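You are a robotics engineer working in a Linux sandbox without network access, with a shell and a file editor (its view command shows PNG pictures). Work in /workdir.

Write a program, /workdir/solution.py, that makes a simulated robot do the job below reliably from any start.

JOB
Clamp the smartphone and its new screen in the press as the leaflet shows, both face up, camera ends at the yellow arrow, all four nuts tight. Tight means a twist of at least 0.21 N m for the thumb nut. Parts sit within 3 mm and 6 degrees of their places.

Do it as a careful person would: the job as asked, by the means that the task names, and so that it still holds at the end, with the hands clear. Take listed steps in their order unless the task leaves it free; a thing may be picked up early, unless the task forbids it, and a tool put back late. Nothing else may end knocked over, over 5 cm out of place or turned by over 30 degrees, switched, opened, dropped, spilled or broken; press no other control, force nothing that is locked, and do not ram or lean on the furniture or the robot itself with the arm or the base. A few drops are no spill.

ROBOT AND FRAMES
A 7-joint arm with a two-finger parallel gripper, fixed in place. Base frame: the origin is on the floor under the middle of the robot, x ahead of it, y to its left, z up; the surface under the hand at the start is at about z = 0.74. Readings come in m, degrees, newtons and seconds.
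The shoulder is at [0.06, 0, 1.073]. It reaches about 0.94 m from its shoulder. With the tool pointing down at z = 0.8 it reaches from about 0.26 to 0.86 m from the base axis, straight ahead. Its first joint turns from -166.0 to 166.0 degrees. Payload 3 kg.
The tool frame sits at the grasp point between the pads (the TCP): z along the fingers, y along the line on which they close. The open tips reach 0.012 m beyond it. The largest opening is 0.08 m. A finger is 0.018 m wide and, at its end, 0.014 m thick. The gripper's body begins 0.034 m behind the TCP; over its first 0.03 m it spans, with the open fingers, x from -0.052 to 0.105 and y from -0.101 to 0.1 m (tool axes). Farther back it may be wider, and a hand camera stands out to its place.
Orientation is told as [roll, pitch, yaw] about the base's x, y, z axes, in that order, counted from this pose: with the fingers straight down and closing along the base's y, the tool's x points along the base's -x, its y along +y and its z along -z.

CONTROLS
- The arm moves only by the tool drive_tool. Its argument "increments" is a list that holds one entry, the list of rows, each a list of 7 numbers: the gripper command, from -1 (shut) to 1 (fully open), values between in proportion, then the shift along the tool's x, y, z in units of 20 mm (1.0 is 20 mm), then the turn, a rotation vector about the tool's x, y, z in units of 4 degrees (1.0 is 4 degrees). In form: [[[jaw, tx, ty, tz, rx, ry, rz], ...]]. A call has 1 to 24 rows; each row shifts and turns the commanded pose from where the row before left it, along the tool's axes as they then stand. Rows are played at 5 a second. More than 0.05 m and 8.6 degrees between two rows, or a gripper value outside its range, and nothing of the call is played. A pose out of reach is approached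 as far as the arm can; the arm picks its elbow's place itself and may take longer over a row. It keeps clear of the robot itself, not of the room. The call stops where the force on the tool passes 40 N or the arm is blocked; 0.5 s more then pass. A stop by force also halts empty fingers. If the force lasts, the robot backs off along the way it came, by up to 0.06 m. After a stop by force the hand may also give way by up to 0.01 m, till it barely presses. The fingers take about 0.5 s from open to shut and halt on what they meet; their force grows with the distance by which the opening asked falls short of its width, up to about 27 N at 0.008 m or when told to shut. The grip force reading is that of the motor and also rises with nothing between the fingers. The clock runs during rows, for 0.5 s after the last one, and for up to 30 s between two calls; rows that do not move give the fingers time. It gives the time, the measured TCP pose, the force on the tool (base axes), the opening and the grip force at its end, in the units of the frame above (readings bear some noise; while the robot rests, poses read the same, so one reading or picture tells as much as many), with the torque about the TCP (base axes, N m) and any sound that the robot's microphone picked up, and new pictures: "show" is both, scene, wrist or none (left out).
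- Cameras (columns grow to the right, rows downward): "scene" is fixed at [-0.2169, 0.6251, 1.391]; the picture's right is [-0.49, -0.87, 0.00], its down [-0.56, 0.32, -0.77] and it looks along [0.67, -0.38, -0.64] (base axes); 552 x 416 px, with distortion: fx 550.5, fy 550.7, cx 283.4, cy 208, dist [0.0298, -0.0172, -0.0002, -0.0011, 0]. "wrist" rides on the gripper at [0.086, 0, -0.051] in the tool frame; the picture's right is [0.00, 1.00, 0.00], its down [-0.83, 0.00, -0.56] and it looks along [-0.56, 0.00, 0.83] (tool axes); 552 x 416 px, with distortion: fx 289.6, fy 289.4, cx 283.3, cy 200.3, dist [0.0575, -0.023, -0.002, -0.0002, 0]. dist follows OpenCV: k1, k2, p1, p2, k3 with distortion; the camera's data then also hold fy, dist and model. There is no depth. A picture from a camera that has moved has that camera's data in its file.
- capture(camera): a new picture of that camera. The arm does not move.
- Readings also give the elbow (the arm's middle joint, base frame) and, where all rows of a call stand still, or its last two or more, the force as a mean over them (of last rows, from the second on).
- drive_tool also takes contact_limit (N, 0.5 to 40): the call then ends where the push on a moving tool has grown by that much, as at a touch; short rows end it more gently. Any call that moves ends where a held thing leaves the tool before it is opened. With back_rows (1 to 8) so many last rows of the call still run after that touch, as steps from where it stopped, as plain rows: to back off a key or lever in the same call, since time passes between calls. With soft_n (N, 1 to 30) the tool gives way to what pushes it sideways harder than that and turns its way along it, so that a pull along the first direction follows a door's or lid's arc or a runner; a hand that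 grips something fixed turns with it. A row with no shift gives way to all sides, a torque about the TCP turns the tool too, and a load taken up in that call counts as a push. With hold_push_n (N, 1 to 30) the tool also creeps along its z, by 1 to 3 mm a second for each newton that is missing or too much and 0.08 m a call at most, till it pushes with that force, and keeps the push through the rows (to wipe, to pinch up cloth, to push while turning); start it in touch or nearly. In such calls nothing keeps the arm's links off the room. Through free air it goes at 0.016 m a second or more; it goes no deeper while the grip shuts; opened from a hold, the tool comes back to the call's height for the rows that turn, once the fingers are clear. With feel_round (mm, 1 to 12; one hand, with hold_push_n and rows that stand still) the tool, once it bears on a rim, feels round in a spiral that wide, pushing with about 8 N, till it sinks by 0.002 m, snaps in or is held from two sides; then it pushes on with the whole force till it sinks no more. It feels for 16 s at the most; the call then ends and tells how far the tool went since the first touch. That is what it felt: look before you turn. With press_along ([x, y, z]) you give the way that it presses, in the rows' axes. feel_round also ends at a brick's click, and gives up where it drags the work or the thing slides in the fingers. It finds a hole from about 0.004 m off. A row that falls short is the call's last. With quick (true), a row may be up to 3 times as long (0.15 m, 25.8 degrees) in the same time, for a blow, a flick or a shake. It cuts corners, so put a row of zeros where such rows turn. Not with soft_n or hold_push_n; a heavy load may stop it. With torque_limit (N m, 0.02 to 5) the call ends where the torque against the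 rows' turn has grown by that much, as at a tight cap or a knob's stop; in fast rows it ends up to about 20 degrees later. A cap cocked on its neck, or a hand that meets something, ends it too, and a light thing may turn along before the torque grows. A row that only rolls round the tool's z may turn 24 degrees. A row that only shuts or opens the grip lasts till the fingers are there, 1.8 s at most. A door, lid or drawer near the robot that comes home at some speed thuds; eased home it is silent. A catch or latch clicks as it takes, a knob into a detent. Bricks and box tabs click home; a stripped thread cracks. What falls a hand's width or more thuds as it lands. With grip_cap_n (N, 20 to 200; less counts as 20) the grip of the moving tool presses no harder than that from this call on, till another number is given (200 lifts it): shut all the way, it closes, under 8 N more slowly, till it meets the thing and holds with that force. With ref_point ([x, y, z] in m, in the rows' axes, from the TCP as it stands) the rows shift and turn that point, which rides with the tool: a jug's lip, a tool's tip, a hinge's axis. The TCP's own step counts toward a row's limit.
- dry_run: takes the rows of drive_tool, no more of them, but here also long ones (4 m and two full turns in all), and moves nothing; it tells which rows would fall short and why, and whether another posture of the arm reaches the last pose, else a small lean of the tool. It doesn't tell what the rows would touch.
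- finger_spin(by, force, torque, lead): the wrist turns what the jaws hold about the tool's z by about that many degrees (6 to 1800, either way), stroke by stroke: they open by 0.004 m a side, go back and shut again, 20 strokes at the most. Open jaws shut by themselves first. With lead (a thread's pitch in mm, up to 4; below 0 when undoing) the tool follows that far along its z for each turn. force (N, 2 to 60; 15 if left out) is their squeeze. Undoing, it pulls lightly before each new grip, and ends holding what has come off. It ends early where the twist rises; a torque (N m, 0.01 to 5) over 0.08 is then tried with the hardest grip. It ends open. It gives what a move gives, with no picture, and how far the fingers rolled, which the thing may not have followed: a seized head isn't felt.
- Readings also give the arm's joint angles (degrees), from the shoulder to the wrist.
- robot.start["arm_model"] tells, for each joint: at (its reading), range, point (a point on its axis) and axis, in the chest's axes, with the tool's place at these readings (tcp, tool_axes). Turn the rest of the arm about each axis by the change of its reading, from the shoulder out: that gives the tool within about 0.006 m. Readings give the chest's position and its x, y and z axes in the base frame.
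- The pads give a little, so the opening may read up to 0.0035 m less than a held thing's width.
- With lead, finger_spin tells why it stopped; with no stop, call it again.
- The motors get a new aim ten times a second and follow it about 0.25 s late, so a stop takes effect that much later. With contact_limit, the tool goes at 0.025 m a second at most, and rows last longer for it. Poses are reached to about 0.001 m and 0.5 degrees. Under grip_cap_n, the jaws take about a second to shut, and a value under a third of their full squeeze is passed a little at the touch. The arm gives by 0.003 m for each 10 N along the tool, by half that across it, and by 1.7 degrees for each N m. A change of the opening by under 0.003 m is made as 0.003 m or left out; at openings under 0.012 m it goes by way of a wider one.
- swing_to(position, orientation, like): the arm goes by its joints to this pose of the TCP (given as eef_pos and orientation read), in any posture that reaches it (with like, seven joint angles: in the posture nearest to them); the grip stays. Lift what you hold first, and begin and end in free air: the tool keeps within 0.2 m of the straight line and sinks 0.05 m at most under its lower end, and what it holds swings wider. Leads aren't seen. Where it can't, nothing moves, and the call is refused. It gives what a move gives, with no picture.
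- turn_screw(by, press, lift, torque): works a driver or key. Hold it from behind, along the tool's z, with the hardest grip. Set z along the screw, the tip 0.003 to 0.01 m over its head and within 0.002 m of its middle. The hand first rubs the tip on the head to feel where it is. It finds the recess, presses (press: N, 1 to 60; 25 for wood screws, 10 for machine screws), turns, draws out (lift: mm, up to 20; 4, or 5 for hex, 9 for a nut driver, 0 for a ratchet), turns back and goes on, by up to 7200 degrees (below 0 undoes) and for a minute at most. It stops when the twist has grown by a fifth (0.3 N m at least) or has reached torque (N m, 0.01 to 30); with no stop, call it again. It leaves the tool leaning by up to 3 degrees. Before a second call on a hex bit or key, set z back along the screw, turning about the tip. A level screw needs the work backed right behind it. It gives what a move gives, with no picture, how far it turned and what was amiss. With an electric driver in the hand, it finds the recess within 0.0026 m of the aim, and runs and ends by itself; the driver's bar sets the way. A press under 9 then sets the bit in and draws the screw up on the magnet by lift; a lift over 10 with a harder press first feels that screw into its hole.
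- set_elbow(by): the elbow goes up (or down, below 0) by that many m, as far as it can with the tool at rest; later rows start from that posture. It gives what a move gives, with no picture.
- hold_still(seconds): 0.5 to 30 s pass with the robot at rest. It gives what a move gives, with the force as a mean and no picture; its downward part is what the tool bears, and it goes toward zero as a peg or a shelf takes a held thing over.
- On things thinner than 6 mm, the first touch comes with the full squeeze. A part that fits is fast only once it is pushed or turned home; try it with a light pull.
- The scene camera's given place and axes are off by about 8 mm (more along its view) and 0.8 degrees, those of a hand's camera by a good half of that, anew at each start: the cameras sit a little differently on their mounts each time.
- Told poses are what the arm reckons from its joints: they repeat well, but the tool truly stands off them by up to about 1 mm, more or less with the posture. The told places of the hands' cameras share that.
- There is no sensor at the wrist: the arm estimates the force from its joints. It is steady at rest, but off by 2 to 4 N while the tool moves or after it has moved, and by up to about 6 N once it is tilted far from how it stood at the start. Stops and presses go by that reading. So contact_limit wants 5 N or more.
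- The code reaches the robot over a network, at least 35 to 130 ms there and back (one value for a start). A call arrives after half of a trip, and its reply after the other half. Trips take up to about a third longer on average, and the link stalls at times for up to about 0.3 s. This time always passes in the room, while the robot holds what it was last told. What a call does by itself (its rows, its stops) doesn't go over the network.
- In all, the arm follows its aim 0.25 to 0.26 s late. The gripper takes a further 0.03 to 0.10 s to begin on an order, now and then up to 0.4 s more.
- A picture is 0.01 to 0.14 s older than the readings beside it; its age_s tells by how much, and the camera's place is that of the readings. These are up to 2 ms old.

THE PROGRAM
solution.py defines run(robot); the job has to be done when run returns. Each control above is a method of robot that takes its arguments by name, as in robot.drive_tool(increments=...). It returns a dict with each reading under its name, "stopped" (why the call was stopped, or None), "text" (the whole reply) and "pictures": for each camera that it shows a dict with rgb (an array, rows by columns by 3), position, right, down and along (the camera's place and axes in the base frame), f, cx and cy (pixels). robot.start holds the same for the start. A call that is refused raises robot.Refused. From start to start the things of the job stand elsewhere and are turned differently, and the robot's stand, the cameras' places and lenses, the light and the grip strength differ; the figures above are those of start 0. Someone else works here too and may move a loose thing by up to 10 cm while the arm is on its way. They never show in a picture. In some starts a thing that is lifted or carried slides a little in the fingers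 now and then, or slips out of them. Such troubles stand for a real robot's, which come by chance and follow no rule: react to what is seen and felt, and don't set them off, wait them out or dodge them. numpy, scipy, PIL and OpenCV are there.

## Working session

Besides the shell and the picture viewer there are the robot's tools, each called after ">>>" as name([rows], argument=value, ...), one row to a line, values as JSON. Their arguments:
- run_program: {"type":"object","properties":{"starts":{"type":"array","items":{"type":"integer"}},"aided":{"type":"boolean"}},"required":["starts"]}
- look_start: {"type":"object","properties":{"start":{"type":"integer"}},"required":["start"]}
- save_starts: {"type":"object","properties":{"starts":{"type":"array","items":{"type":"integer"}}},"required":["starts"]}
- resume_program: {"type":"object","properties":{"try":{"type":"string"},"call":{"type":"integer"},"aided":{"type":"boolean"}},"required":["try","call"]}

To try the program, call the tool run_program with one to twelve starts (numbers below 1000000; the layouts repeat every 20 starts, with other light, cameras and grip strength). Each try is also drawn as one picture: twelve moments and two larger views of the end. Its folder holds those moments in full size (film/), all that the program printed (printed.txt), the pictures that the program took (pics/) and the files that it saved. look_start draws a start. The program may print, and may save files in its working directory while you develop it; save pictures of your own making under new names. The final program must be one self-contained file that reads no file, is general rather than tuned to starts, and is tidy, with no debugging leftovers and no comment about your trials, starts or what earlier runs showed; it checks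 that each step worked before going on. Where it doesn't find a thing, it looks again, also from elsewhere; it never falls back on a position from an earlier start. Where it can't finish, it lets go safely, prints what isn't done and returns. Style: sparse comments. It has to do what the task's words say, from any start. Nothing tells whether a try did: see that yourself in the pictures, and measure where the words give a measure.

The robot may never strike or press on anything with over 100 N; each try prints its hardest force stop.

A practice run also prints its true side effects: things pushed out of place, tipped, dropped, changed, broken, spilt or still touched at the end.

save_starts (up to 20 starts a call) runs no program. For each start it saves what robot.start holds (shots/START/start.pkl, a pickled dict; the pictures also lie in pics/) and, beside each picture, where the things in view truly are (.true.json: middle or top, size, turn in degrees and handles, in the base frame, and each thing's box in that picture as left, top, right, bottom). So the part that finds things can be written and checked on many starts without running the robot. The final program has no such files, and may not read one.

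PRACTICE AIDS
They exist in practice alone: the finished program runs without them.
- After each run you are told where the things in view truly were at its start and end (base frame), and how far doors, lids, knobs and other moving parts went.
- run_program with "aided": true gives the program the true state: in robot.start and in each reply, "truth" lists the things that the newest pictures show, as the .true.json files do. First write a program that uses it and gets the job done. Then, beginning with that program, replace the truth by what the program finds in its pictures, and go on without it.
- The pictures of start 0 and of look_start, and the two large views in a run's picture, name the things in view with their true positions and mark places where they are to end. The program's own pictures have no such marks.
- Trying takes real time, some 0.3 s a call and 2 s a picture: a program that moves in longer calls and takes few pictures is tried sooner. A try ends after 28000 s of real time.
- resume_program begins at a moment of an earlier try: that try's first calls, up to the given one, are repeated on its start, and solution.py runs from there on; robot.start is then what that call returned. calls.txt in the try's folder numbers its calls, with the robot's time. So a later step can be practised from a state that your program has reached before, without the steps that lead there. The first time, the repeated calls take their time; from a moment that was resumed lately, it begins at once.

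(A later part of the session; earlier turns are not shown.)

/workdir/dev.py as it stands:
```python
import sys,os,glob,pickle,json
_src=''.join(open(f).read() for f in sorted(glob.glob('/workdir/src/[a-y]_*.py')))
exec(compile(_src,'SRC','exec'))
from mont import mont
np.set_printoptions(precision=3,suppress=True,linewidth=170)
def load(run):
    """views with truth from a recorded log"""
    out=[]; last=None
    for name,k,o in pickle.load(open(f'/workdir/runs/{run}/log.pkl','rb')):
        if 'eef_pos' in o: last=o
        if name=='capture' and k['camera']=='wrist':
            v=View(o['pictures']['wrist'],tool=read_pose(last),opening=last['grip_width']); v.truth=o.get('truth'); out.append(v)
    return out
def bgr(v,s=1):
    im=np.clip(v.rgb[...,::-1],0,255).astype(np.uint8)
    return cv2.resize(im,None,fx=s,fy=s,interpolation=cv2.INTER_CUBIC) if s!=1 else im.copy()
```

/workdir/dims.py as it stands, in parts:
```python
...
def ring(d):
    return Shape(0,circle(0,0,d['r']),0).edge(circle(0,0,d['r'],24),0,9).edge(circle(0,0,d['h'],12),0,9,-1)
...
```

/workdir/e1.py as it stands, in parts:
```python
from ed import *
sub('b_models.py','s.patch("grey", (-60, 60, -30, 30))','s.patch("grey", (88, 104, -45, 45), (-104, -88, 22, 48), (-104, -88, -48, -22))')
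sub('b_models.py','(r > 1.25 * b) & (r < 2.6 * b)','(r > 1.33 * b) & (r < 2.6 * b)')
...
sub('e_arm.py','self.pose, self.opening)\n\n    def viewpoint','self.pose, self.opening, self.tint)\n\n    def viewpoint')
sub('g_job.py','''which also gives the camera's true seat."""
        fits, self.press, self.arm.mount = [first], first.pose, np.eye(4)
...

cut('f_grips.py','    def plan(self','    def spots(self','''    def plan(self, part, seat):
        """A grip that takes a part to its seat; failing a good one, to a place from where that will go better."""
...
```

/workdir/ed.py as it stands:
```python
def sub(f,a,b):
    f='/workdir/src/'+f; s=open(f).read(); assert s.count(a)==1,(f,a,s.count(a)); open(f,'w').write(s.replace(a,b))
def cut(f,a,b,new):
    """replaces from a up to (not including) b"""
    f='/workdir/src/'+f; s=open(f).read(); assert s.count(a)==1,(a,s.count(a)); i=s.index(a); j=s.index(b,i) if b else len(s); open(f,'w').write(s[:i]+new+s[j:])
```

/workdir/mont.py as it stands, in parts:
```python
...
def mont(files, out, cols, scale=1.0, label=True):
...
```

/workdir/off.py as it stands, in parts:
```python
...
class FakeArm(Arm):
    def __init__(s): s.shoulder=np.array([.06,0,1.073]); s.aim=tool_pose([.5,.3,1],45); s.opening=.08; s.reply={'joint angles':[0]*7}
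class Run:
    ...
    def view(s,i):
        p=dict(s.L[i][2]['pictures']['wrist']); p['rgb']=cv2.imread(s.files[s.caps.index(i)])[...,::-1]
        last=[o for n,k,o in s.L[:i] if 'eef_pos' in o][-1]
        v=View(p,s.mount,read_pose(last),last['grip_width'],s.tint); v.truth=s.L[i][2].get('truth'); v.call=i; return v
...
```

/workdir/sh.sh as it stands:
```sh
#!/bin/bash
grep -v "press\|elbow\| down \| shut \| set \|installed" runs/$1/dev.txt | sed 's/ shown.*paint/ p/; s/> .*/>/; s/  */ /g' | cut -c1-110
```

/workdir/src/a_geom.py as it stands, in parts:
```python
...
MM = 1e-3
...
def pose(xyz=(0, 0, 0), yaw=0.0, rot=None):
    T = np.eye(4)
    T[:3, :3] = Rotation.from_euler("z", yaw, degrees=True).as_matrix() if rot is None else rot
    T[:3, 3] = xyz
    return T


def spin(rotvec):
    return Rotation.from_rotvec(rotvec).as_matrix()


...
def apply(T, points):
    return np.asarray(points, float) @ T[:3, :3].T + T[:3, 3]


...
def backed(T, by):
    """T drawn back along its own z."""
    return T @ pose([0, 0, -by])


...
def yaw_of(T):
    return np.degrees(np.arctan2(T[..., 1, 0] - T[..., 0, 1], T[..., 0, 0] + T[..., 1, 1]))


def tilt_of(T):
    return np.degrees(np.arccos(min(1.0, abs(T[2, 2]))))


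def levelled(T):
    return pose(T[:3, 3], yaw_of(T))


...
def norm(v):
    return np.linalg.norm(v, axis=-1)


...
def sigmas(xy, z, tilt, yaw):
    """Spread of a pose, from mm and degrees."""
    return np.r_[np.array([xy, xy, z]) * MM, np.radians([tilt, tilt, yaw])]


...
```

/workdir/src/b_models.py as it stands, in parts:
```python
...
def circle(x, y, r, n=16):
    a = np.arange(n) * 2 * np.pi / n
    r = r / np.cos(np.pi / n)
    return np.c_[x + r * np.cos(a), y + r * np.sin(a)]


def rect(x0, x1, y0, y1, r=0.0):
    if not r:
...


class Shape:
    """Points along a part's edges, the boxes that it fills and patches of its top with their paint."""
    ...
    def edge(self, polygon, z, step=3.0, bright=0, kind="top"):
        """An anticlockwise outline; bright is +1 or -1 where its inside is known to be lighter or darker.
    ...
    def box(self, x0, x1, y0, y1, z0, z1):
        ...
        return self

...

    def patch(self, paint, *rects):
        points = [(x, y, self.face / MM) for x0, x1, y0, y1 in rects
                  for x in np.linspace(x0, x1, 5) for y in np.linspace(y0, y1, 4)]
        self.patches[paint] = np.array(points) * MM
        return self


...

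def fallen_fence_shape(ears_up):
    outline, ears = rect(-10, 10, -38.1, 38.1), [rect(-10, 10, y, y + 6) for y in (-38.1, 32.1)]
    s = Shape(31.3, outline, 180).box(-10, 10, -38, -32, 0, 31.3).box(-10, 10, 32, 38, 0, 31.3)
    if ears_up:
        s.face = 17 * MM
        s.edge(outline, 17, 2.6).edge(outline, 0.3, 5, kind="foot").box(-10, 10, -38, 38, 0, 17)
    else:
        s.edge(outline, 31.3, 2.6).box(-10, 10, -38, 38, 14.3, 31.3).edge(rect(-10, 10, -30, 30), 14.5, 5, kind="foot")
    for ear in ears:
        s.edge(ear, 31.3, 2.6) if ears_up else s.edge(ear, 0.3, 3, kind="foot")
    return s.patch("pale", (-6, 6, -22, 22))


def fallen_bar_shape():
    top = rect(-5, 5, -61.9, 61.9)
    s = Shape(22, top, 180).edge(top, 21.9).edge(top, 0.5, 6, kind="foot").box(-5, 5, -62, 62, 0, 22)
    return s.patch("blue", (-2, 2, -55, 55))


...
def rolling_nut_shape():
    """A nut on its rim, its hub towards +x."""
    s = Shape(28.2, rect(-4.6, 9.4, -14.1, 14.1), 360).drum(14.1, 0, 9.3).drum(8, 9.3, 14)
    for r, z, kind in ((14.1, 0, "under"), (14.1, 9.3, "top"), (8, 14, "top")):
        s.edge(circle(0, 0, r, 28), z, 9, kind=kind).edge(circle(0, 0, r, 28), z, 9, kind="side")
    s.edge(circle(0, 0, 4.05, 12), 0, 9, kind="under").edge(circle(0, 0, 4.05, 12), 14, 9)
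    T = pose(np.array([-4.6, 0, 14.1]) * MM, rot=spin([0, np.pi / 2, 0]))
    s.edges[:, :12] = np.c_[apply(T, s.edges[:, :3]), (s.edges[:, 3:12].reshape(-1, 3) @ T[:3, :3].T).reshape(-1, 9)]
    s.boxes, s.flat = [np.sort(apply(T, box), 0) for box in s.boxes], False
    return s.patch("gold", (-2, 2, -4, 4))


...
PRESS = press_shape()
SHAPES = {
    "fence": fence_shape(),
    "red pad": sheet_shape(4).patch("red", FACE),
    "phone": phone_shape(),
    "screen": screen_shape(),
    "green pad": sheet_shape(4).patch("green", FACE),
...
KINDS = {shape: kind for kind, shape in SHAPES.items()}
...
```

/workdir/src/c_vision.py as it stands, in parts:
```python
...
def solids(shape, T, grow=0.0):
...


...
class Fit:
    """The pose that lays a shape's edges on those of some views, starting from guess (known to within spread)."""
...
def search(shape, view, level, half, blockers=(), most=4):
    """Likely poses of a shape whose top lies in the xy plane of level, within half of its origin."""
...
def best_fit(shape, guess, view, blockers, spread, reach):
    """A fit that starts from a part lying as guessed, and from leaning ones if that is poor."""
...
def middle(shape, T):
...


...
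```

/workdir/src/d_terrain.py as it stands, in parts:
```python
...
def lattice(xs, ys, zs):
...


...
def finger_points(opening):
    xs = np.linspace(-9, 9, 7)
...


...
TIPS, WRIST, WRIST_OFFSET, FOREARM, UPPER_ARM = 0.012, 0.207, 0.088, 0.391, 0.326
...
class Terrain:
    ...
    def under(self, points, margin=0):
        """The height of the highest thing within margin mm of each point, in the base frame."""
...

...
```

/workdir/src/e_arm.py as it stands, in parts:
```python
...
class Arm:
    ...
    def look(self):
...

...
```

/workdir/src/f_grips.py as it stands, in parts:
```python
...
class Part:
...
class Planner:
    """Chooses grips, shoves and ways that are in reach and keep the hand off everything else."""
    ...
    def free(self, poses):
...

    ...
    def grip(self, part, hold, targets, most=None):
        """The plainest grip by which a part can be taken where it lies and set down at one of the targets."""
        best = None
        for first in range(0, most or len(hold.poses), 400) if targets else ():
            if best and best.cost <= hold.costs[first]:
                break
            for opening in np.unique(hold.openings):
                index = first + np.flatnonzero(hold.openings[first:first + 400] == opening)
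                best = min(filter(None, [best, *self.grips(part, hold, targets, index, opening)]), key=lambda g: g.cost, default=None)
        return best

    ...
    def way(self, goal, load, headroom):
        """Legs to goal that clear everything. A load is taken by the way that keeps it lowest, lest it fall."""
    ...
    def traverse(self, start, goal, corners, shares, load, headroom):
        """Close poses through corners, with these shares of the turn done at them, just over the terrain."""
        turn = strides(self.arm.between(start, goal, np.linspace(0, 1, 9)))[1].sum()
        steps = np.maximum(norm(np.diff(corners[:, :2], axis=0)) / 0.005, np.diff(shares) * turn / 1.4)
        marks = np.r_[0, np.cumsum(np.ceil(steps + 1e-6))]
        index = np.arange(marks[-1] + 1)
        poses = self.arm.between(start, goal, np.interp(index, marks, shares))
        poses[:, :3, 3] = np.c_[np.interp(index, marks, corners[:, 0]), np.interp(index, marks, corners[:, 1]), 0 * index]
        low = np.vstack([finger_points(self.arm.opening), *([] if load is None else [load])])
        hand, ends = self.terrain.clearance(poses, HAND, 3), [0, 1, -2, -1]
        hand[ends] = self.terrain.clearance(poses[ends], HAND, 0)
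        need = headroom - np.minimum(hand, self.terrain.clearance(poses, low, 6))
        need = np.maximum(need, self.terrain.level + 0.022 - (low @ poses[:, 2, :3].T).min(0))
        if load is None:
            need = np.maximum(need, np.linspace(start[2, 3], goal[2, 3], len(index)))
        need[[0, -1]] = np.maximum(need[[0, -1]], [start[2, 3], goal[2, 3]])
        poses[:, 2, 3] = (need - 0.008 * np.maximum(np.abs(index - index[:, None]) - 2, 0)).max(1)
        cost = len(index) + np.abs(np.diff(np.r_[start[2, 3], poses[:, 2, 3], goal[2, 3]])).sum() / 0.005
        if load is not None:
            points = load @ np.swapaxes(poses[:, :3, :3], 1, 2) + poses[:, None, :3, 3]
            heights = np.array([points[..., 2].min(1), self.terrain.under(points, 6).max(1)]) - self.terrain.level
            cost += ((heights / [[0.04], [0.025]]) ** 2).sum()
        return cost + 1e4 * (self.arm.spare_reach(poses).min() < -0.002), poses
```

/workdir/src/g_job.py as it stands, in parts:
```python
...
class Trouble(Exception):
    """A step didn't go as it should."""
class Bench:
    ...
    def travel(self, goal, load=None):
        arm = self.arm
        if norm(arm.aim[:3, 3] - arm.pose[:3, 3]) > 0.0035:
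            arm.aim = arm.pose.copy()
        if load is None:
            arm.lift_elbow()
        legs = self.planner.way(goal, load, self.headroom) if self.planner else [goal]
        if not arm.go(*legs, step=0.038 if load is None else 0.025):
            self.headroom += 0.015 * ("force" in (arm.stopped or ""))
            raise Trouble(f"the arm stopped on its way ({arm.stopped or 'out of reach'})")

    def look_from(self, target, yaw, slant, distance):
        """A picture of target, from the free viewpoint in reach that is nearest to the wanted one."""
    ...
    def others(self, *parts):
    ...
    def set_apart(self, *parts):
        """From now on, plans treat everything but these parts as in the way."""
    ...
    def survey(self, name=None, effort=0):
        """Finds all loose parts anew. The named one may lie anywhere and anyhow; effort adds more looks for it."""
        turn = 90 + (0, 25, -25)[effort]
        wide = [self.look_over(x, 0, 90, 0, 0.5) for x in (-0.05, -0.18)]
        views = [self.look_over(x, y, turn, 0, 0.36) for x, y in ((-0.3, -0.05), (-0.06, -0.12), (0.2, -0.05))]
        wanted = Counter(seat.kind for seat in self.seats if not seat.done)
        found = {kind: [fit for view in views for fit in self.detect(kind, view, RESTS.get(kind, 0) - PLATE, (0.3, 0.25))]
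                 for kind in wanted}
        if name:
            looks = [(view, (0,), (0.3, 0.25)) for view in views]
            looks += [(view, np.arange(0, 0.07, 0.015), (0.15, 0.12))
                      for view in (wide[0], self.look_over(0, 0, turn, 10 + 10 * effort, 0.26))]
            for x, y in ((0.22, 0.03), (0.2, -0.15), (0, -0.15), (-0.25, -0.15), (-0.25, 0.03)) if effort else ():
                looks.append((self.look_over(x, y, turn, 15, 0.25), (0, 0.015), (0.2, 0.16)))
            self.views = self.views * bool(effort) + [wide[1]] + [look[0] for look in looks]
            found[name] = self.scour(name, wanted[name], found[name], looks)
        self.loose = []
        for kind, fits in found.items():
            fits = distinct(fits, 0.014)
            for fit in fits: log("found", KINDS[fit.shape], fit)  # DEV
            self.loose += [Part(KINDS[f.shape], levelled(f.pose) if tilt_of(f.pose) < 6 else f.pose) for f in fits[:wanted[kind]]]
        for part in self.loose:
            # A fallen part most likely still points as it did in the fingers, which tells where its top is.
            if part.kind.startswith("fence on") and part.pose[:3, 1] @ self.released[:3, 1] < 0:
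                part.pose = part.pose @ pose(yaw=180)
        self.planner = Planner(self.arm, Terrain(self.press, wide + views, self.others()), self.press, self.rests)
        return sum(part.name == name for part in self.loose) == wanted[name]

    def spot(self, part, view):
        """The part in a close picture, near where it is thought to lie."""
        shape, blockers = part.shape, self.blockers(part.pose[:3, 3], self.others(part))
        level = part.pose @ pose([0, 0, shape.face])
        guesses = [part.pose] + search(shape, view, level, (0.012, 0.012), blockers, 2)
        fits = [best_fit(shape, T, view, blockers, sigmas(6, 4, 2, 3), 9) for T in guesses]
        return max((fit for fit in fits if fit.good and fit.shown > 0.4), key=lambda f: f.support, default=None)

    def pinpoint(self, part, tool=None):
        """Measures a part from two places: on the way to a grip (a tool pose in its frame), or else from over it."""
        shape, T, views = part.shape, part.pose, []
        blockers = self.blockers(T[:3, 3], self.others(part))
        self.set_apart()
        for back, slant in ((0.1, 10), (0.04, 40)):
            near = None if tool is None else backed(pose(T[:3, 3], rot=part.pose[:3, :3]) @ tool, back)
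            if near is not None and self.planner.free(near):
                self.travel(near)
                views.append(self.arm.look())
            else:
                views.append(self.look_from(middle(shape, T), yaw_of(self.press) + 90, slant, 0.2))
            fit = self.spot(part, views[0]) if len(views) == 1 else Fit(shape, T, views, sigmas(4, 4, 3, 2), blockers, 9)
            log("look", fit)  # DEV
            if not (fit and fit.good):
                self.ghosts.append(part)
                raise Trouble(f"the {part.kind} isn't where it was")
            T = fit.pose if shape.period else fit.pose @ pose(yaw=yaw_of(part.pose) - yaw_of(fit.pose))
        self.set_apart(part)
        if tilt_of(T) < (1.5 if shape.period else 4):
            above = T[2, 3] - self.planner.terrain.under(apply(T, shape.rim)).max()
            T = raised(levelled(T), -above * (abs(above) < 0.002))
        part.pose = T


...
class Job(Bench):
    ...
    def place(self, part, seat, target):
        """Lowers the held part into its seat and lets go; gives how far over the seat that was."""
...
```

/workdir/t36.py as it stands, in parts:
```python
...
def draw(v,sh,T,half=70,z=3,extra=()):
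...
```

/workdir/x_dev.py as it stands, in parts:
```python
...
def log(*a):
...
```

View /workdir/v/a.png

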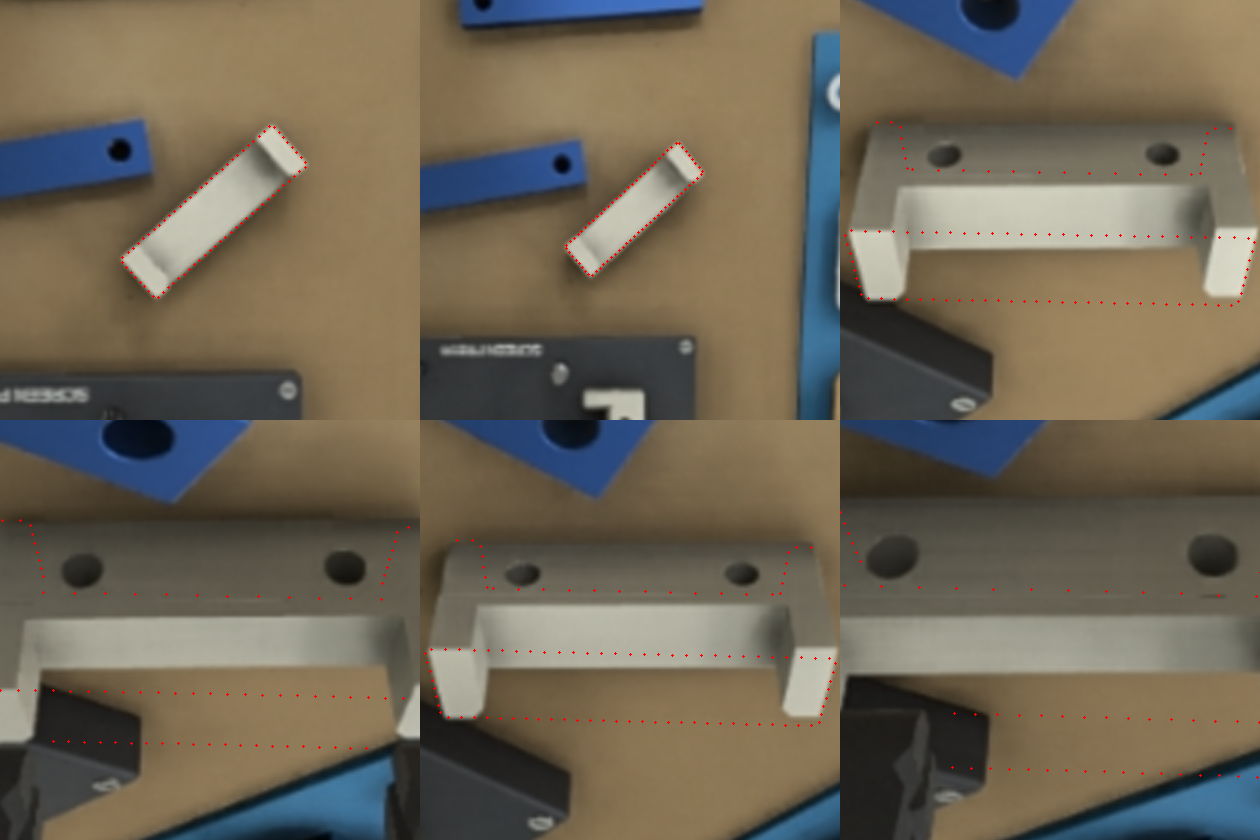

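```bash
cd /workdir && ./sh.sh 048_start144 | sed -n '/^351 /,$p' | grep "^36\|^39\|^44\|^46\|^47\|^48" | head -40; python3 - <<'E'
import sys; sys.argv=['']
from t36 import *
R=Run('048_start144')
for c in (367,369,376,378,394,442,444):
    print(c,[(t['centre'],t['tilt']) for t in R.L[c][2].get('truth',[]) if 'thumb' in t['name']])
print([(t['name'],t['centre'],t['tilt']) for n,k,o in R.L[-6:] for t in o.get('truth',[]) if 'thumb' in t['name']][-4:])
ims=[]
for f in R.F:
    if f[0] in (367,369,376,378) and f[2]!='press': ims.append(draw(R.view(f[4][-1][0]),SHAPES[f[2]],f[3],60))
mont(ims,'v/a.png',3)
E
./sh.sh 048_start139 | sed -n '/^31[0-9] /,/^32[5-9] \|^3[3-9]/p' | grep -v "found\|look"
```

```text
365 found nut <[621. 213.4 745. ] yaw -44.9 tilt 1.4 sup 0.93 p 1.00>
365 found nut <[609.3 323.2 742.4] yaw -44.9 tilt 1.2 sup 0.92 p 1.00>
365 found nut <[564.7 428. 739.6] yaw -44.9 tilt 1.2 sup 0.89 p 1.00>
367 look <[564.6 428.9 735.8] yaw -44.9 tilt 1.4 sup 0.66 p 1.00>
369 look <[564.6 429.3 735.2] yaw -44.9 tilt 1.7 sup 0.60 p 1.00>
369 == nut [ 1.6 40. 8.4 0. 0. 0. 17.6 38. 50. 37. ]
394 found nut <[609.1 323.7 742.9] yaw -44.9 tilt 1.4 sup 0.94 p 1.00>
394 found nut <[620.8 213.4 744.8] yaw -44.9 tilt 1.4 sup 0.93 p 1.00>
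394 found nut <[566.7 421.4 737.9] yaw -44.9 tilt 1.3 sup 0.86 p 1.00>
396 look <[607.3 324.4 744.1] yaw -44.9 tilt 1.0 sup 0.99 p 1.00>
398 look <[607.2 324.4 744.2] yaw -44.9 tilt 0.7 sup 0.98 p 1.00>
398 == nut [ 0.1 40. 11.5 0. 0. 0. 14.5 38. 50. 37. ]
440 seated <[580.4 575.4 799. ] yaw -44.9 tilt 0.1 sup 0.90 p 1.00>
442 look <[567. 422.2 735.1] yaw -44.9 tilt 1.1 sup 0.63 p 1.00>
444 look <[566.8 422.1 735.4] yaw -44.9 tilt 1.1 sup 0.56 p 1.00>
444 == nut [ 1.5 40. 8.5 0. 0. 0. 17.5 -38. 50. 37. ]
462 seated <[526.3 628.9 794.4] yaw -44.9 tilt 0.5 sup 0.73 p 1.00>
464 look <[620.2 213.3 745.3] yaw -44.9 tilt 0.5 sup 0.98 p 1.00>
466 look <[620.7 213. 744.4] yaw -44.9 tilt 0.9 sup 0.98 p 1.00>
466 == nut [ 0.3 40. 11.5 0. 0. 0. 14.5 38. -50. 37. ]
471 held <[620.8 213.2 744.6] yaw -44.9 tilt 0.6 sup 0.96 p 1.00>
473 held <[509.3 504.5 827. ] yaw -14.8 tilt 0.4 sup 0.85 p 1.00>
483 seated <[508.9 504.8 799.9] yaw -44.9 tilt 0.8 sup 0.93 p 1.00>
367 []
369 []
376 [([0.607, 0.325, 0.751], 0), ([0.62, 0.214, 0.751], 0), ([0.564, 0.429, 0.747], 180)]
378 [([0.607, 0.325, 0.751], 0), ([0.62, 0.214, 0.751], 0), ([0.579, 0.575, 0.839], 180)]
394 [([0.607, 0.325, 0.751], 0), ([0.62, 0.214, 0.751], 0), ([0.567, 0.422, 0.747], 180)]
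442 [([0.58, 0.576, 0.806], 0), ([0.62, 0.214, 0.751], 0), ([0.567, 0.422, 0.747], 180)]
444 [([0.58, 0.576, 0.806], 0), ([0.62, 0.214, 0.751], 0), ([0.567, 0.422, 0.747], 180)]
[]
310 seated <[490.2 522.5 791.7] yaw -44.9 tilt 0.9 sup 0.84 p 1.00>
314 == washer [ 0. 30. 5. 0. 0. 0. 9. 38. 50. 35.]
319 held <[223.2 547.7 751.2] yaw -44.9 tilt 0.4 sup 0.97 p 1.00>
322 held <[614.5 539.8 826.3] yaw -75.0 tilt 0.7 sup 0.57 p 1.00>
322 slid <[621. 545.1 828.2] yaw -74.8 tilt 23.5 sup 0.65 p 0.00>
324 held <[614.5 539.5 826.7] yaw -74.9 tilt 0.3 sup 0.09 p 0.93>
324 slid <[609.6 531.2 822.9] yaw -73.4 tilt 13.8 sup 0.32 p 0.83>
324 TROUBLE the washer sits badly in the fingers
```

View /workdir/v/a.png

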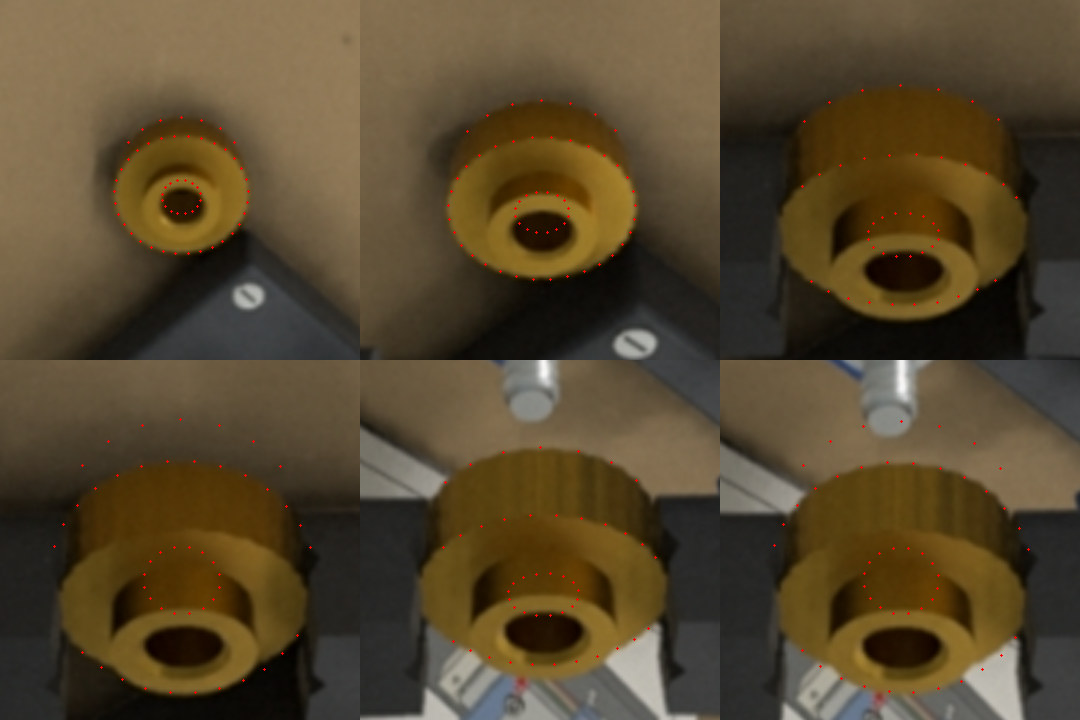

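```bash
cd /workdir && python3 - <<'E'
from ed import *
cut('g_job.py','    def spot(self, part, view):','        self.set_apart(part)\n        if tilt_of(T) <','''    def spot(self, part, view, blockers):
        """The part in a close picture, near where it is thought to lie, but maybe on another of its sides."""
        fits = []
        for shape in (shape for kind, shape in SHAPES.items() if kind.startswith(part.name)):
            level = part.pose @ pose([0, 0, shape.face])
            guesses = [part.pose] + search(shape, view, level, (0.012, 0.012), blockers, 2)
            fits += [best_fit(shape, T, view, blockers, sigmas(6, 4, 2, 3), 9) for T in guesses]
        return max((fit for fit in fits if fit.good and fit.shown > 0.4),
                   key=lambda f: f.support + 0.08 * (f.shape is part.shape), default=None)

    def pinpoint(self, part, tool=None):
        """Measures a part from two places: on the way to a grip (a tool pose in its frame), or else from over it."""
        shape, T, views = part.shape, part.pose, []
        blockers = self.blockers(T[:3, 3], self.others(part))
        self.set_apart()
        for back, slant in ((0.1, 25), (0.04, 45)):
            near = None if tool is None else backed(pose(T[:3, 3], rot=part.pose[:3, :3]) @ tool, back)
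            if near is not None and self.planner.free(near):
                self.travel(near)
                views.append(self.arm.look())
            else:
                views.append(self.look_from(middle(shape, T), yaw_of(self.press) + 90, slant, 0.2))
            fit = self.spot(part, views[0], blockers) if len(views) == 1 else Fit(shape, T, views, sigmas(4, 4, 3, 2), blockers, 9)
            log("look", fit, fit and KINDS[fit.shape])  # DEV
            if not (fit and fit.good):
                self.ghosts.append(part)
                raise Trouble(f"the {part.kind} isn't where it was")
            shape = fit.shape
            T = fit.pose if shape.period else fit.pose @ pose(yaw=yaw_of(part.pose) - yaw_of(fit.pose))
        part.kind, part.shape = KINDS[shape], shape
        # A fallen fence most likely still points as it did in the fingers, which tells where its top is.
        if part.kind.startswith("fence on") and T[:3, 1] @ self.released[:3, 1] < 0:
            T = T @ pose(yaw=180)
''')
cut('g_job.py','        for part in self.loose:\n            # A fallen part','        self.planner = Planner(','')
E
cat > t37.py <<'E'
from off import *
for run in sys.argv[1:]:
    R=Run(run); J=Job.__new__(Job); J.press=R.press
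    looks=[f for f in R.F if f[1]=='look' and len(f[4])==1 and f[2].split(' on ')[0] in('fence','bar','nut')]
    out=[]
    for f in looks[:14]:
        founds=[g for g in R.F if g[1]=='found' and g[0]<f[0] and g[2]==f[2]]
        g=min([x for x in founds if x[0]==founds[-1][0]],key=lambda g:norm(g[3][:3,3]-f[3][:3,3]))
        part=Part(g[2],levelled(g[3]) if tilt_of(g[3])<6 else g[3]); v=R.view(f[4][0][0]); bl=solids(PRESS,R.press)
        t=time.time(); sc=[]
        for kind,shape in SHAPES.items():
            if kind.startswith(part.name):
                gs=[part.pose]+search(shape,v,part.pose@pose([0,0,shape.face]),(.012,.012),bl,2)
                fs=[best_fit(shape,T,v,bl,sigmas(6,4,2,3),9) for T in gs]
                sc.append(int(100*max([x.support for x in fs if x.paint>.6 and x.shown>.4],default=0)))
        out.append(f"{f[0]}{f[2][0]}{'*' if ' on ' in f[2] else ''}:{','.join(map(str,sc))}")
    print(run,' '.join(out),round(time.time()-t,1))
E
python3 t37.py $(ls runs | grep "^04[78]")
```

```text
047_start127 28f:92,91,50 51f:93,79,51 166b:91,32 187b:93,55 295n:93,48,44 313n:97,42,31 333n:97,41,38 355n:92,53,0 0.5
047_start128 28f:94,92,67 51f:96,78,51 198b:95,47 217b:95,65 326n:99,51,42 344n:99,51,36 364n:95,41,42 385n:94,50,0 0.6
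047_start129 27f:93,79,70 48f:95,92,53 197b:94,20 223b:96,64 329n:99,42,42 356n:99,42,42 374n:99,51,41 399n:99,43,43 425n:98,62,34 0.6
047_start130 28f:94,91,63 44f:94,91,48 67f:95,76,49 192b:95,65 213b:95,55 255b:79,66 358n:99,50,37 377n:99,51,39 400n:98,51,41 419n:98,52,38 0.7
047_start131 27f:93,88,54 47f:93,93,60 74f:95,93,63 200b:97,59 214b:95,63 235b:97,0 243b:95,0 352n:97,50,42 372n:99,43,43 395n:98,43,42 416n:99,46,42 0.6
047_start132 28f:89,92,49 47f:90,82,51 167b:90,65 182b:91,48 286n:95,40,38 309n:97,42,41 329n:98,50,42 352n:91,63,36 0.7
047_start133 27f:89,91,51 44f:89,82,46 157b:90,65 177b:95,58 307n:96,42,38 328n:97,41,35 344n:96,41,38 371n:96,49,35 393n:95,58,49 414n*:53,83,0 443n:89,46,30 0.6
047_start134 27f:95,92,49 48f:95,91,58 169b:94,65 193b:96,15 292n:98,43,44 312n:96,50,42 331n:98,50,37 356n:96,53,43 0.7
048_start135 27f:87,78,63 47f:87,80,56 167b:85,65 183b:85,58 205b:84,66 215b:0,0 223b:0,0 327n:95,42,42 348n:93,41,40 372n:94,57,0 398n:92,54,41 0.5
048_start136 28f:87,90,50 47f:87,81,48 175b:88,57 196b:87,65 298n:94,42,40 321n:82,46,36 338n:93,41,42 361n:92,55,41 0.7
048_start137 28f:93,92,67 45f:95,88,48 69f*:27,59,50 85f*:25,61,50 101f*:25,59,50 132f*:24,59,51 149f*:30,60,49 165f*:29,54,51 181f*:29,56,51 197f*:27,57,51 214f*:24,55,50 230f*:24,61,49 0.7
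048_start138 28f:94,80,53 44f:93,79,60 367b:95,46 386b:95,65 488n:99,42,44 513n:99,51,41 533n:99,44,44 557n:99,44,44 0.6
048_start139 28f:87,92,56 45f:87,91,55 250b:86,65 268b:87,45 407n:86,45,37 428n:84,45,36 444n:85,47,38 466n:93,43,41 494n:84,45,39 512n:91,58,0 0.6
048_start140 28f:92,91,49 52f:92,92,64 175b:93,57 197b:93,67 301n:97,44,44 322n:94,51,40 342n:92,50,38 362n:98,51,43 0.5
048_start141 28f:95,89,67 52f:98,89,52 171b:97,64 192b:96,7 323n:99,53,39 343n:95,52,36 366n:99,53,45 389n:97,52,39 410n:97,63,48 0.7
048_start144 28f:93,92,49 52f:92,92,48 206b:93,65 224b:93,64 322n:91,47,34 341n:92,50,35 367n:66,90,53 396n:98,51,41 421n:98,50,37 442n:62,85,51 464n:98,42,40 0.6
```

```bash
cd /workdir && cat > t38.py <<'E'
from t36 import *
R=Run('048_start137'); sh=SHAPES['fence on its back']
T=[f for f in R.F if f[0]==67 and f[2]=='fence on its ears'][0][3]
vs=[R.view(c) for c in (69,71,63)]
ims=[draw(v,sh,T,110,2) for v in vs]
R2=Run('047_start132'); f=[f for f in R2.F if f[0]==28][0]; v=R2.view(28); se=SHAPES['fence on its ears']
gs=[f[3]]+search(se,v,f[3]@pose([0,0,se.face]),(.012,.012),(),2)
fs=[best_fit(se,g,v,(),sigmas(6,4,2,3),9) for g in gs]; print(fs,f[3][:3,3])
ims+=[draw(v,se,x.pose,110,2) for x in fs]
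mont(ims,'v/a.png',3)
E
python3 t38.py
```

```text
[<[367.9 340.1 726.5] yaw 118.1 tilt 0.8 sup 0.92 shown 1.00 paint 0.80>, <[367.3 340.7 726.3] yaw 118.0 tilt 2.3 sup 0.92 shown 1.00 paint 0.80>] [0.369 0.341 0.74 ]
```

View /workdir/v/a.png

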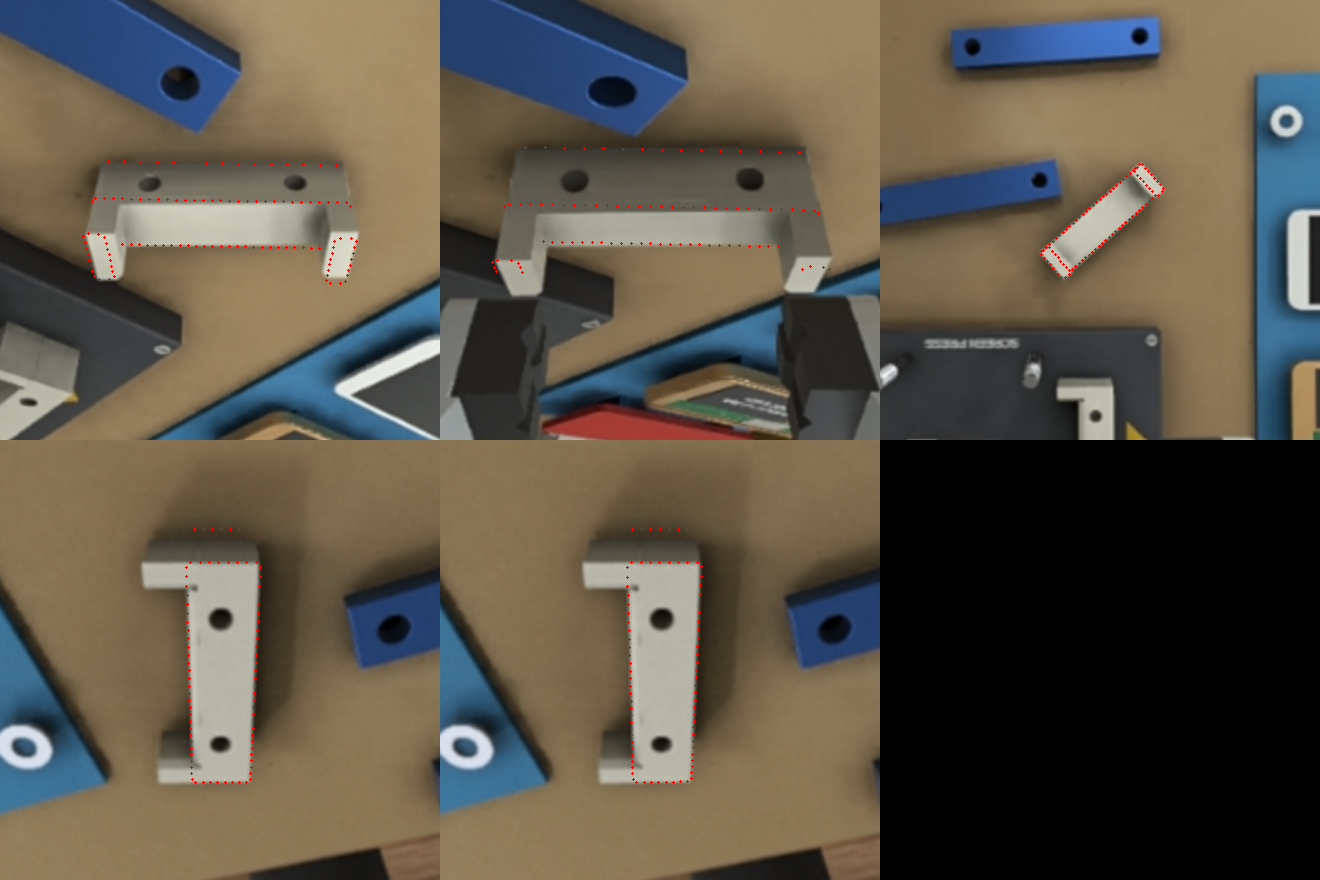

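```bash
cd /workdir && python3 - <<'E'
from ed import *
cut('b_models.py','def fallen_fence_shape(ears_up):','def fallen_bar_shape','''def fallen_fence_shape(ears_up, D=19, E=30.2):
    outline, between = rect(-10, 10, -38.1, 38.1), rect(-10, 10, -E, E)
    s = Shape(31.3, outline, 180)
    for y, (z, kind) in product((-22, 22), ((-10, "under"), (10, "top"))):
        s.edge(circle(-10 if ears_up else -21.3, y, 3.1, 6), z, 9, -1, kind)
    s.tip_over([0, 0, 0])
    if ears_up:
        s.face = D * MM
        s.edge(between, D, 2.6).edge(outline, 0.3, 5, kind="foot").box(-10, 10, -38, 38, 0, D)
        s.edges = s.edges[np.abs(np.abs(s.edges[:, 1]) - E * MM) > 0.01 * MM]
    else:
        s.edge(outline, 31.3, 2.6).edge(between, 31.3 - D, 5, kind="foot").box(-10, 10, -38, 38, 31.3 - D, 31.3)
    for ear in ((-10, 10, -38.1, -E), (-10, 10, E, 38.1)):
        s.box(*ear, 0, 31.3).edge(rect(*ear), 31.3 if ears_up else 0.3, 2.6, kind="top" if ears_up else "foot")
    return s.patch("pale", (-6, 6, -22, 22))


''')
cut('b_models.py','    T = pose(np.array([-4.6, 0, 14.1]) * MM','    return s.patch("gold", (-2, 2, -4, 4))','''    s.tip_over([-4.6, 0, 14.1])
    s.flat = False
''')
sub('b_models.py','''    def patch(self, paint, *rects):''','''    def tip_over(self, to):
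        """Lays the edges and boxes so far on their side, +z towards +x, with their origin at a new place."""
        T = pose(np.array(to) * MM, rot=spin([0, np.pi / 2, 0]))
        self.edges[:, :12] = (self.edges[:, :12].reshape(-1, 3) @ T[:3, :3].T).reshape(-1, 12)
        self.edges[:, :3] += T[:3, 3]
        self.boxes = [np.sort(apply(T, box), 0) for box in self.boxes]

    def patch(self, paint, *rects):''')
E
cat > t38.py <<'E'
from t36 import *
R=Run('048_start137')
T=[f for f in R.F if f[0]==67 and f[2]=='fence on its ears'][0][3]
vs=[R.view(c) for c in (69,71,63,57)]
for D in (18,18.5,19,19.5):
  for E in (30,30.5,31):
    sh=fallen_fence_shape(True,D,E)
    f=Fit(sh,T,vs[:2],sigmas(4,4,3,2),(),9)
    print(D,E,f,[round(Fit(sh,T,[v],sigmas(6,4,2,3),(),9).support,2) for v in vs])
sh=fallen_fence_shape(True)
mont([draw(v,sh,Fit(sh,T,vs[:2],sigmas(4,4,3,2),(),9).pose,110,2) for v in vs[:3]],'v/a.png',3)
print([Fit(SHAPES['fence on its ears'],T,[v],sigmas(6,4,2,3),(),9) for v in vs])
E
python3 t38.py | sed 's/np.float64//g'
```

```text
18 30 <[406.2 351.2 740.5] yaw 86.2 tilt 3.4 sup 0.64 shown 0.89 paint 1.00> [(0.82), (0.67), (0.96), (0.96)]
18 30.5 <[406.3 351.1 740.6] yaw 85.7 tilt 3.4 sup 0.59 shown 0.89 paint 1.00> [(0.8), (0.63), (0.93), (0.94)]
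18 31 <[406.2 350.8 740.8] yaw 86.0 tilt 3.6 sup 0.56 shown 0.90 paint 1.00> [(0.77), (0.58), (0.87), (0.91)]
18.5 30 <[406.1 351.3 740.1] yaw 86.4 tilt 3.1 sup 0.76 shown 0.89 paint 1.00> [(0.82), (0.79), (0.96), (0.96)]
18.5 30.5 <[406.2 351.4 740.1] yaw 86.4 tilt 3.1 sup 0.71 shown 0.89 paint 1.00> [(0.81), (0.76), (0.93), (0.94)]
18.5 31 <[406.2 351.1 740.2] yaw 86.2 tilt 3.3 sup 0.67 shown 0.90 paint 1.00> [(0.76), (0.71), (0.87), (0.91)]
19 30 <[406.1 351.1 739.8] yaw 86.1 tilt 3.3 sup 0.79 shown 0.89 paint 1.00> [(0.77), (0.81), (0.96), (0.96)]
19 30.5 <[406.2 351.4 739.6] yaw 86.2 tilt 3.1 sup 0.77 shown 0.89 paint 1.00> [(0.76), (0.78), (0.93), (0.94)]
19 31 <[406.2 351.1 739.8] yaw 86.0 tilt 3.3 sup 0.72 shown 0.90 paint 1.00> [(0.73), (0.72), (0.88), (0.91)]
19.5 30 <[406.1 350.4 739.6] yaw 86.0 tilt 3.5 sup 0.71 shown 0.89 paint 1.00> [(0.69), (0.75), (0.96), (0.96)]
19.5 30.5 <[406.2 350.7 739.4] yaw 85.8 tilt 3.3 sup 0.69 shown 0.89 paint 1.00> [(0.69), (0.68), (0.93), (0.94)]
19.5 31 <[406.2 350.5 739.5] yaw 85.5 tilt 3.4 sup 0.64 shown 0.90 paint 1.00> [(0.66), (0.68), (0.87), (0.91)]
[<[406.5 359.7 740.2] yaw 86.9 tilt 3.5 sup 0.27 shown 0.88 paint 0.10>, <[406.6 352.3 740.1] yaw 85.0 tilt 1.3 sup 0.22 shown 0.70 paint 0.75>, <[406.  352.  741.4] yaw 86.3 tilt 1.8 sup 0.99 shown 0.76 paint 1.00>, <[406.7 352.6 743.8] yaw 86.3 tilt 2.0 sup 0.98 shown 0.76 paint 1.00>]
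```

```bash
cd /workdir && python3 - <<'E'
from ed import *
cut('b_models.py','def fallen_fence_shape(ears_up, D','def fallen_bar_shape','''def fallen_fence_shape(ears_up):
    outline, between = rect(-10, 10, -38.1, 38.1), rect(-10, 10, -30, 30)
    s = Shape(31.3, outline, 180)
    for y, (z, kind) in product((-22, 22), ((-10, "under"), (10, "top"))):
        s.edge(circle(-10 if ears_up else -21.3, y, 3.1, 6), z, 9, -1, kind)
    s.tip_over([0, 0, 0])
    if ears_up:
        s.face = 18.7 * MM
        s.edge(between, 18.7, 2.6).edge(outline, 0.3, 5, kind="foot").box(-10, 10, -38, 38, 0, 18.7)
        s.edges = s.edges[~np.isclose(np.abs(s.edges[:, 1]), 30 * MM)]
    else:
        s.edge(outline, 31.3, 2.6).edge(between, 12.6, 5, kind="foot").box(-10, 10, -38, 38, 12.6, 31.3)
    for ear in ((-10, 10, -38.1, -30), (-10, 10, 30, 38.1)):
        s.box(*ear, 0, 31.3).edge(rect(*ear), 31.3 if ears_up else 0.3, 2.6, kind="top" if ears_up else "foot")
    return s.patch("pale", (-6, 6, -22, 22))


''')
cut('g_job.py','    def spot(self, part, view, blockers):','    def pinpoint(','''    def spot(self, part, view, blockers):
        """The part in a close picture, near where it is thought to lie, but maybe on another of its sides."""
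        def merit(fit):
            sunk = np.median(self.planner.terrain.under(apply(fit.pose, fit.shape.rim))) - fit.pose[2, 3]
            return fit.support + 0.08 * (fit.shape is part.shape) - max(0, sunk - 0.002) / 0.025

        fits = []
        for shape in (shape for kind, shape in SHAPES.items() if kind.startswith(part.name)):
            level = part.pose @ pose([0, 0, shape.face])
            guesses = [part.pose] + search(shape, view, level, (0.012, 0.012), blockers, 2)
            fits += [best_fit(shape, T, view, blockers, sigmas(6, 4, 2, 3), 9) for T in guesses]
        self.set_apart(part)
        return max((fit for fit in fits if fit.good and fit.shown > 0.4), key=merit, default=None)

''')
sub('g_job.py','''        self.set_apart()
        for back, slant in ((0.1, 25), (0.04, 45)):
''','''        for back, slant in ((0.1, 25), (0.04, 45)):
            self.set_apart()
''')
# solid jaw and load in travel
sub('f_grips.py','''        low = np.vstack([finger_points(self.arm.opening), *([] if load is None else [load])])
''','''        widest = max(self.arm.opening, (self.arm.jaw + 1) * 0.04)
        low = np.vstack([finger_points(widest), lattice([-0.006, 0.006], np.linspace(-0.4, 0.4, 5) * widest, [TIPS])])
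        if load is not None:
            low = np.vstack([low, *(load + share * (load.mean(0) - load) for share in (0, 0.25, 0.5, 0.8))])
''')
sub('f_grips.py','''        best = None
        for vias in [[], [(start[:3, 3] + goal[:3, 3]) / 2], *([p] for p in ring), *pairs, *(p[::-1] for p in pairs)]:
''','''        ring.sort(key=lambda p: norm(p - start[:3, 3]) + norm(p - goal[:3, 3]))
        best = None
        for vias in [[], [(start[:3, 3] + goal[:3, 3]) / 2], *([p] for p in ring), *pairs, *(p[::-1] for p in pairs)]:
''')
E
sed -n '/def way/,$p' src/f_grips.py; sed -i 's/s.opening=.08; s.reply/s.opening=.08; s.jaw=-1; s.reply/' off.py
```

```text
    def way(self, goal, load, headroom):
        """Legs to goal that clear everything. A load is taken by the way that keeps it lowest, lest it fall."""
        start = self.arm.aim
        ring = list(apply(self.press, self.RING))
        pairs = list(zip(ring, ring[1:] + ring[:1]))
        ring.sort(key=lambda p: norm(p - start[:3, 3]) + norm(p - goal[:3, 3]))
        best = None
        for vias in [[], [(start[:3, 3] + goal[:3, 3]) / 2], *([p] for p in ring), *pairs, *(p[::-1] for p in pairs)]:
            corners = np.array([start[:3, 3], *vias, goal[:3, 3]])
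            run = np.r_[0, np.cumsum(norm(np.diff(corners[:, :2], axis=0)) + 1e-6)]
            plans = [(corners, run / run[-1])]
            if vias:
                plans += [(corners, np.minimum(run / run[-2], 1)),
                          (np.insert(corners, 1, corners[1], 0), np.r_[0, 0, np.ones(len(vias) + 1)])]
            for corners, shares in plans:
                cost, poses = self.traverse(start, goal, corners, shares, load, headroom)
                if not best or cost < best[0]:
                    best = cost, poses
            if load is None and best[1][:, 2, 3].max() < max(start[2, 3], goal[2, 3]) + 0.08 and best[0] < 1e4:
                break
        return best[1][0], best[1], goal

    def traverse(self, start, goal, corners, shares, load, headroom):
        """Close poses through corners, with these shares of the turn done at them, just over the terrain."""
        turn = strides(self.arm.between(start, goal, np.linspace(0, 1, 9)))[1].sum()
        steps = np.maximum(norm(np.diff(corners[:, :2], axis=0)) / 0.005, np.diff(shares) * turn / 1.4)
        marks = np.r_[0, np.cumsum(np.ceil(steps + 1e-6))]
        index = np.arange(marks[-1] + 1)
        poses = self.arm.between(start, goal, np.interp(index, marks, shares))
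        poses[:, :3, 3] = np.c_[np.interp(index, marks, corners[:, 0]), np.interp(index, marks, corners[:, 1]), 0 * index]
        widest = max(self.arm.opening, (self.arm.jaw + 1) * 0.04)
        low = np.vstack([finger_points(widest), lattice([-0.006, 0.006], np.linspace(-0.4, 0.4, 5) * widest, [TIPS])])
        if load is not None:
            low = np.vstack([low, *(load + share * (load.mean(0) - load) for share in (0, 0.25, 0.5, 0.8))])
        hand, ends = self.terrain.clearance(poses, HAND, 3), [0, 1, -2, -1]
        hand[ends] = self.terrain.clearance(poses[ends], HAND, 0)
        need = headroom - np.minimum(hand, self.terrain.clearance(poses, low, 6))
        need = np.maximum(need, self.terrain.level + 0.022 - (low @ poses[:, 2, :3].T).min(0))
        if load is None:
            need = np.maximum(need, np.linspace(start[2, 3], goal[2, 3], len(index)))
        need[[0, -1]] = np.maximum(need[[0, -1]], [start[2, 3], goal[2, 3]])
        poses[:, 2, 3] = (need - 0.008 * np.maximum(np.abs(index - index[:, None]) - 2, 0)).max(1)
        cost = len(index) + np.abs(np.diff(np.r_[start[2, 3], poses[:, 2, 3], goal[2, 3]])).sum() / 0.005
        if load is not None:
            points = load @ np.swapaxes(poses[:, :3, :3], 1, 2) + poses[:, None, :3, 3]
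            heights = np.array([points[..., 2].min(1), self.terrain.under(points, 6).max(1)]) - self.terrain.level
            cost += ((heights / [[0.04], [0.025]]) ** 2).sum()
        return cost + 1e4 * (self.arm.spare_reach(poses).min() < -0.002), poses
```

```bash
cd /workdir && python3 - <<'E'
from ed import *
sub('f_grips.py','self.terrain.level + 0.022 - (low','self.terrain.level + 0.013 + headroom - (low')
sub('g_job.py','self.planner.way(goal, load, self.headroom)','self.planner.way(goal, load, self.headroom + 0.015 * (load is None))')
E
python3 - <<'E'
import sys; sys.argv=['']
from t36 import *
R=Run('048_start139')
for c in (319,322,324):
    print(c,[(t['centre'],t['tilt']) for t in R.L[c][2].get('truth',[]) if 'washer' in t['name']],R.view(c).opening)
ims=[]
for f in R.F:
    if f[0] in (319,322,324) and f[2]!='press': ims.append(draw(R.view(f[4][-1][0]),SHAPES[f[2]],f[3],60,2))
mont(ims,'v/a.png',5)
E
```

```text
319 [([0.491, 0.523, 0.792], 0), ([0.224, 0.547, 0.752], 0), ([0.253, 0.518, 0.752], 0), ([0.283, 0.488, 0.752], 0)] 0.017
322 [([0.491, 0.523, 0.792], 0), ([0.615, 0.54, 0.827], 0), ([0.253, 0.518, 0.752], 0), ([0.283, 0.488, 0.752], 0)] 0.017
324 [([0.491, 0.523, 0.792], 0), ([0.609, 0.534, 0.823], 23), ([0.253, 0.518, 0.752], 0), ([0.283, 0.488, 0.752], 0)] 0.017
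```

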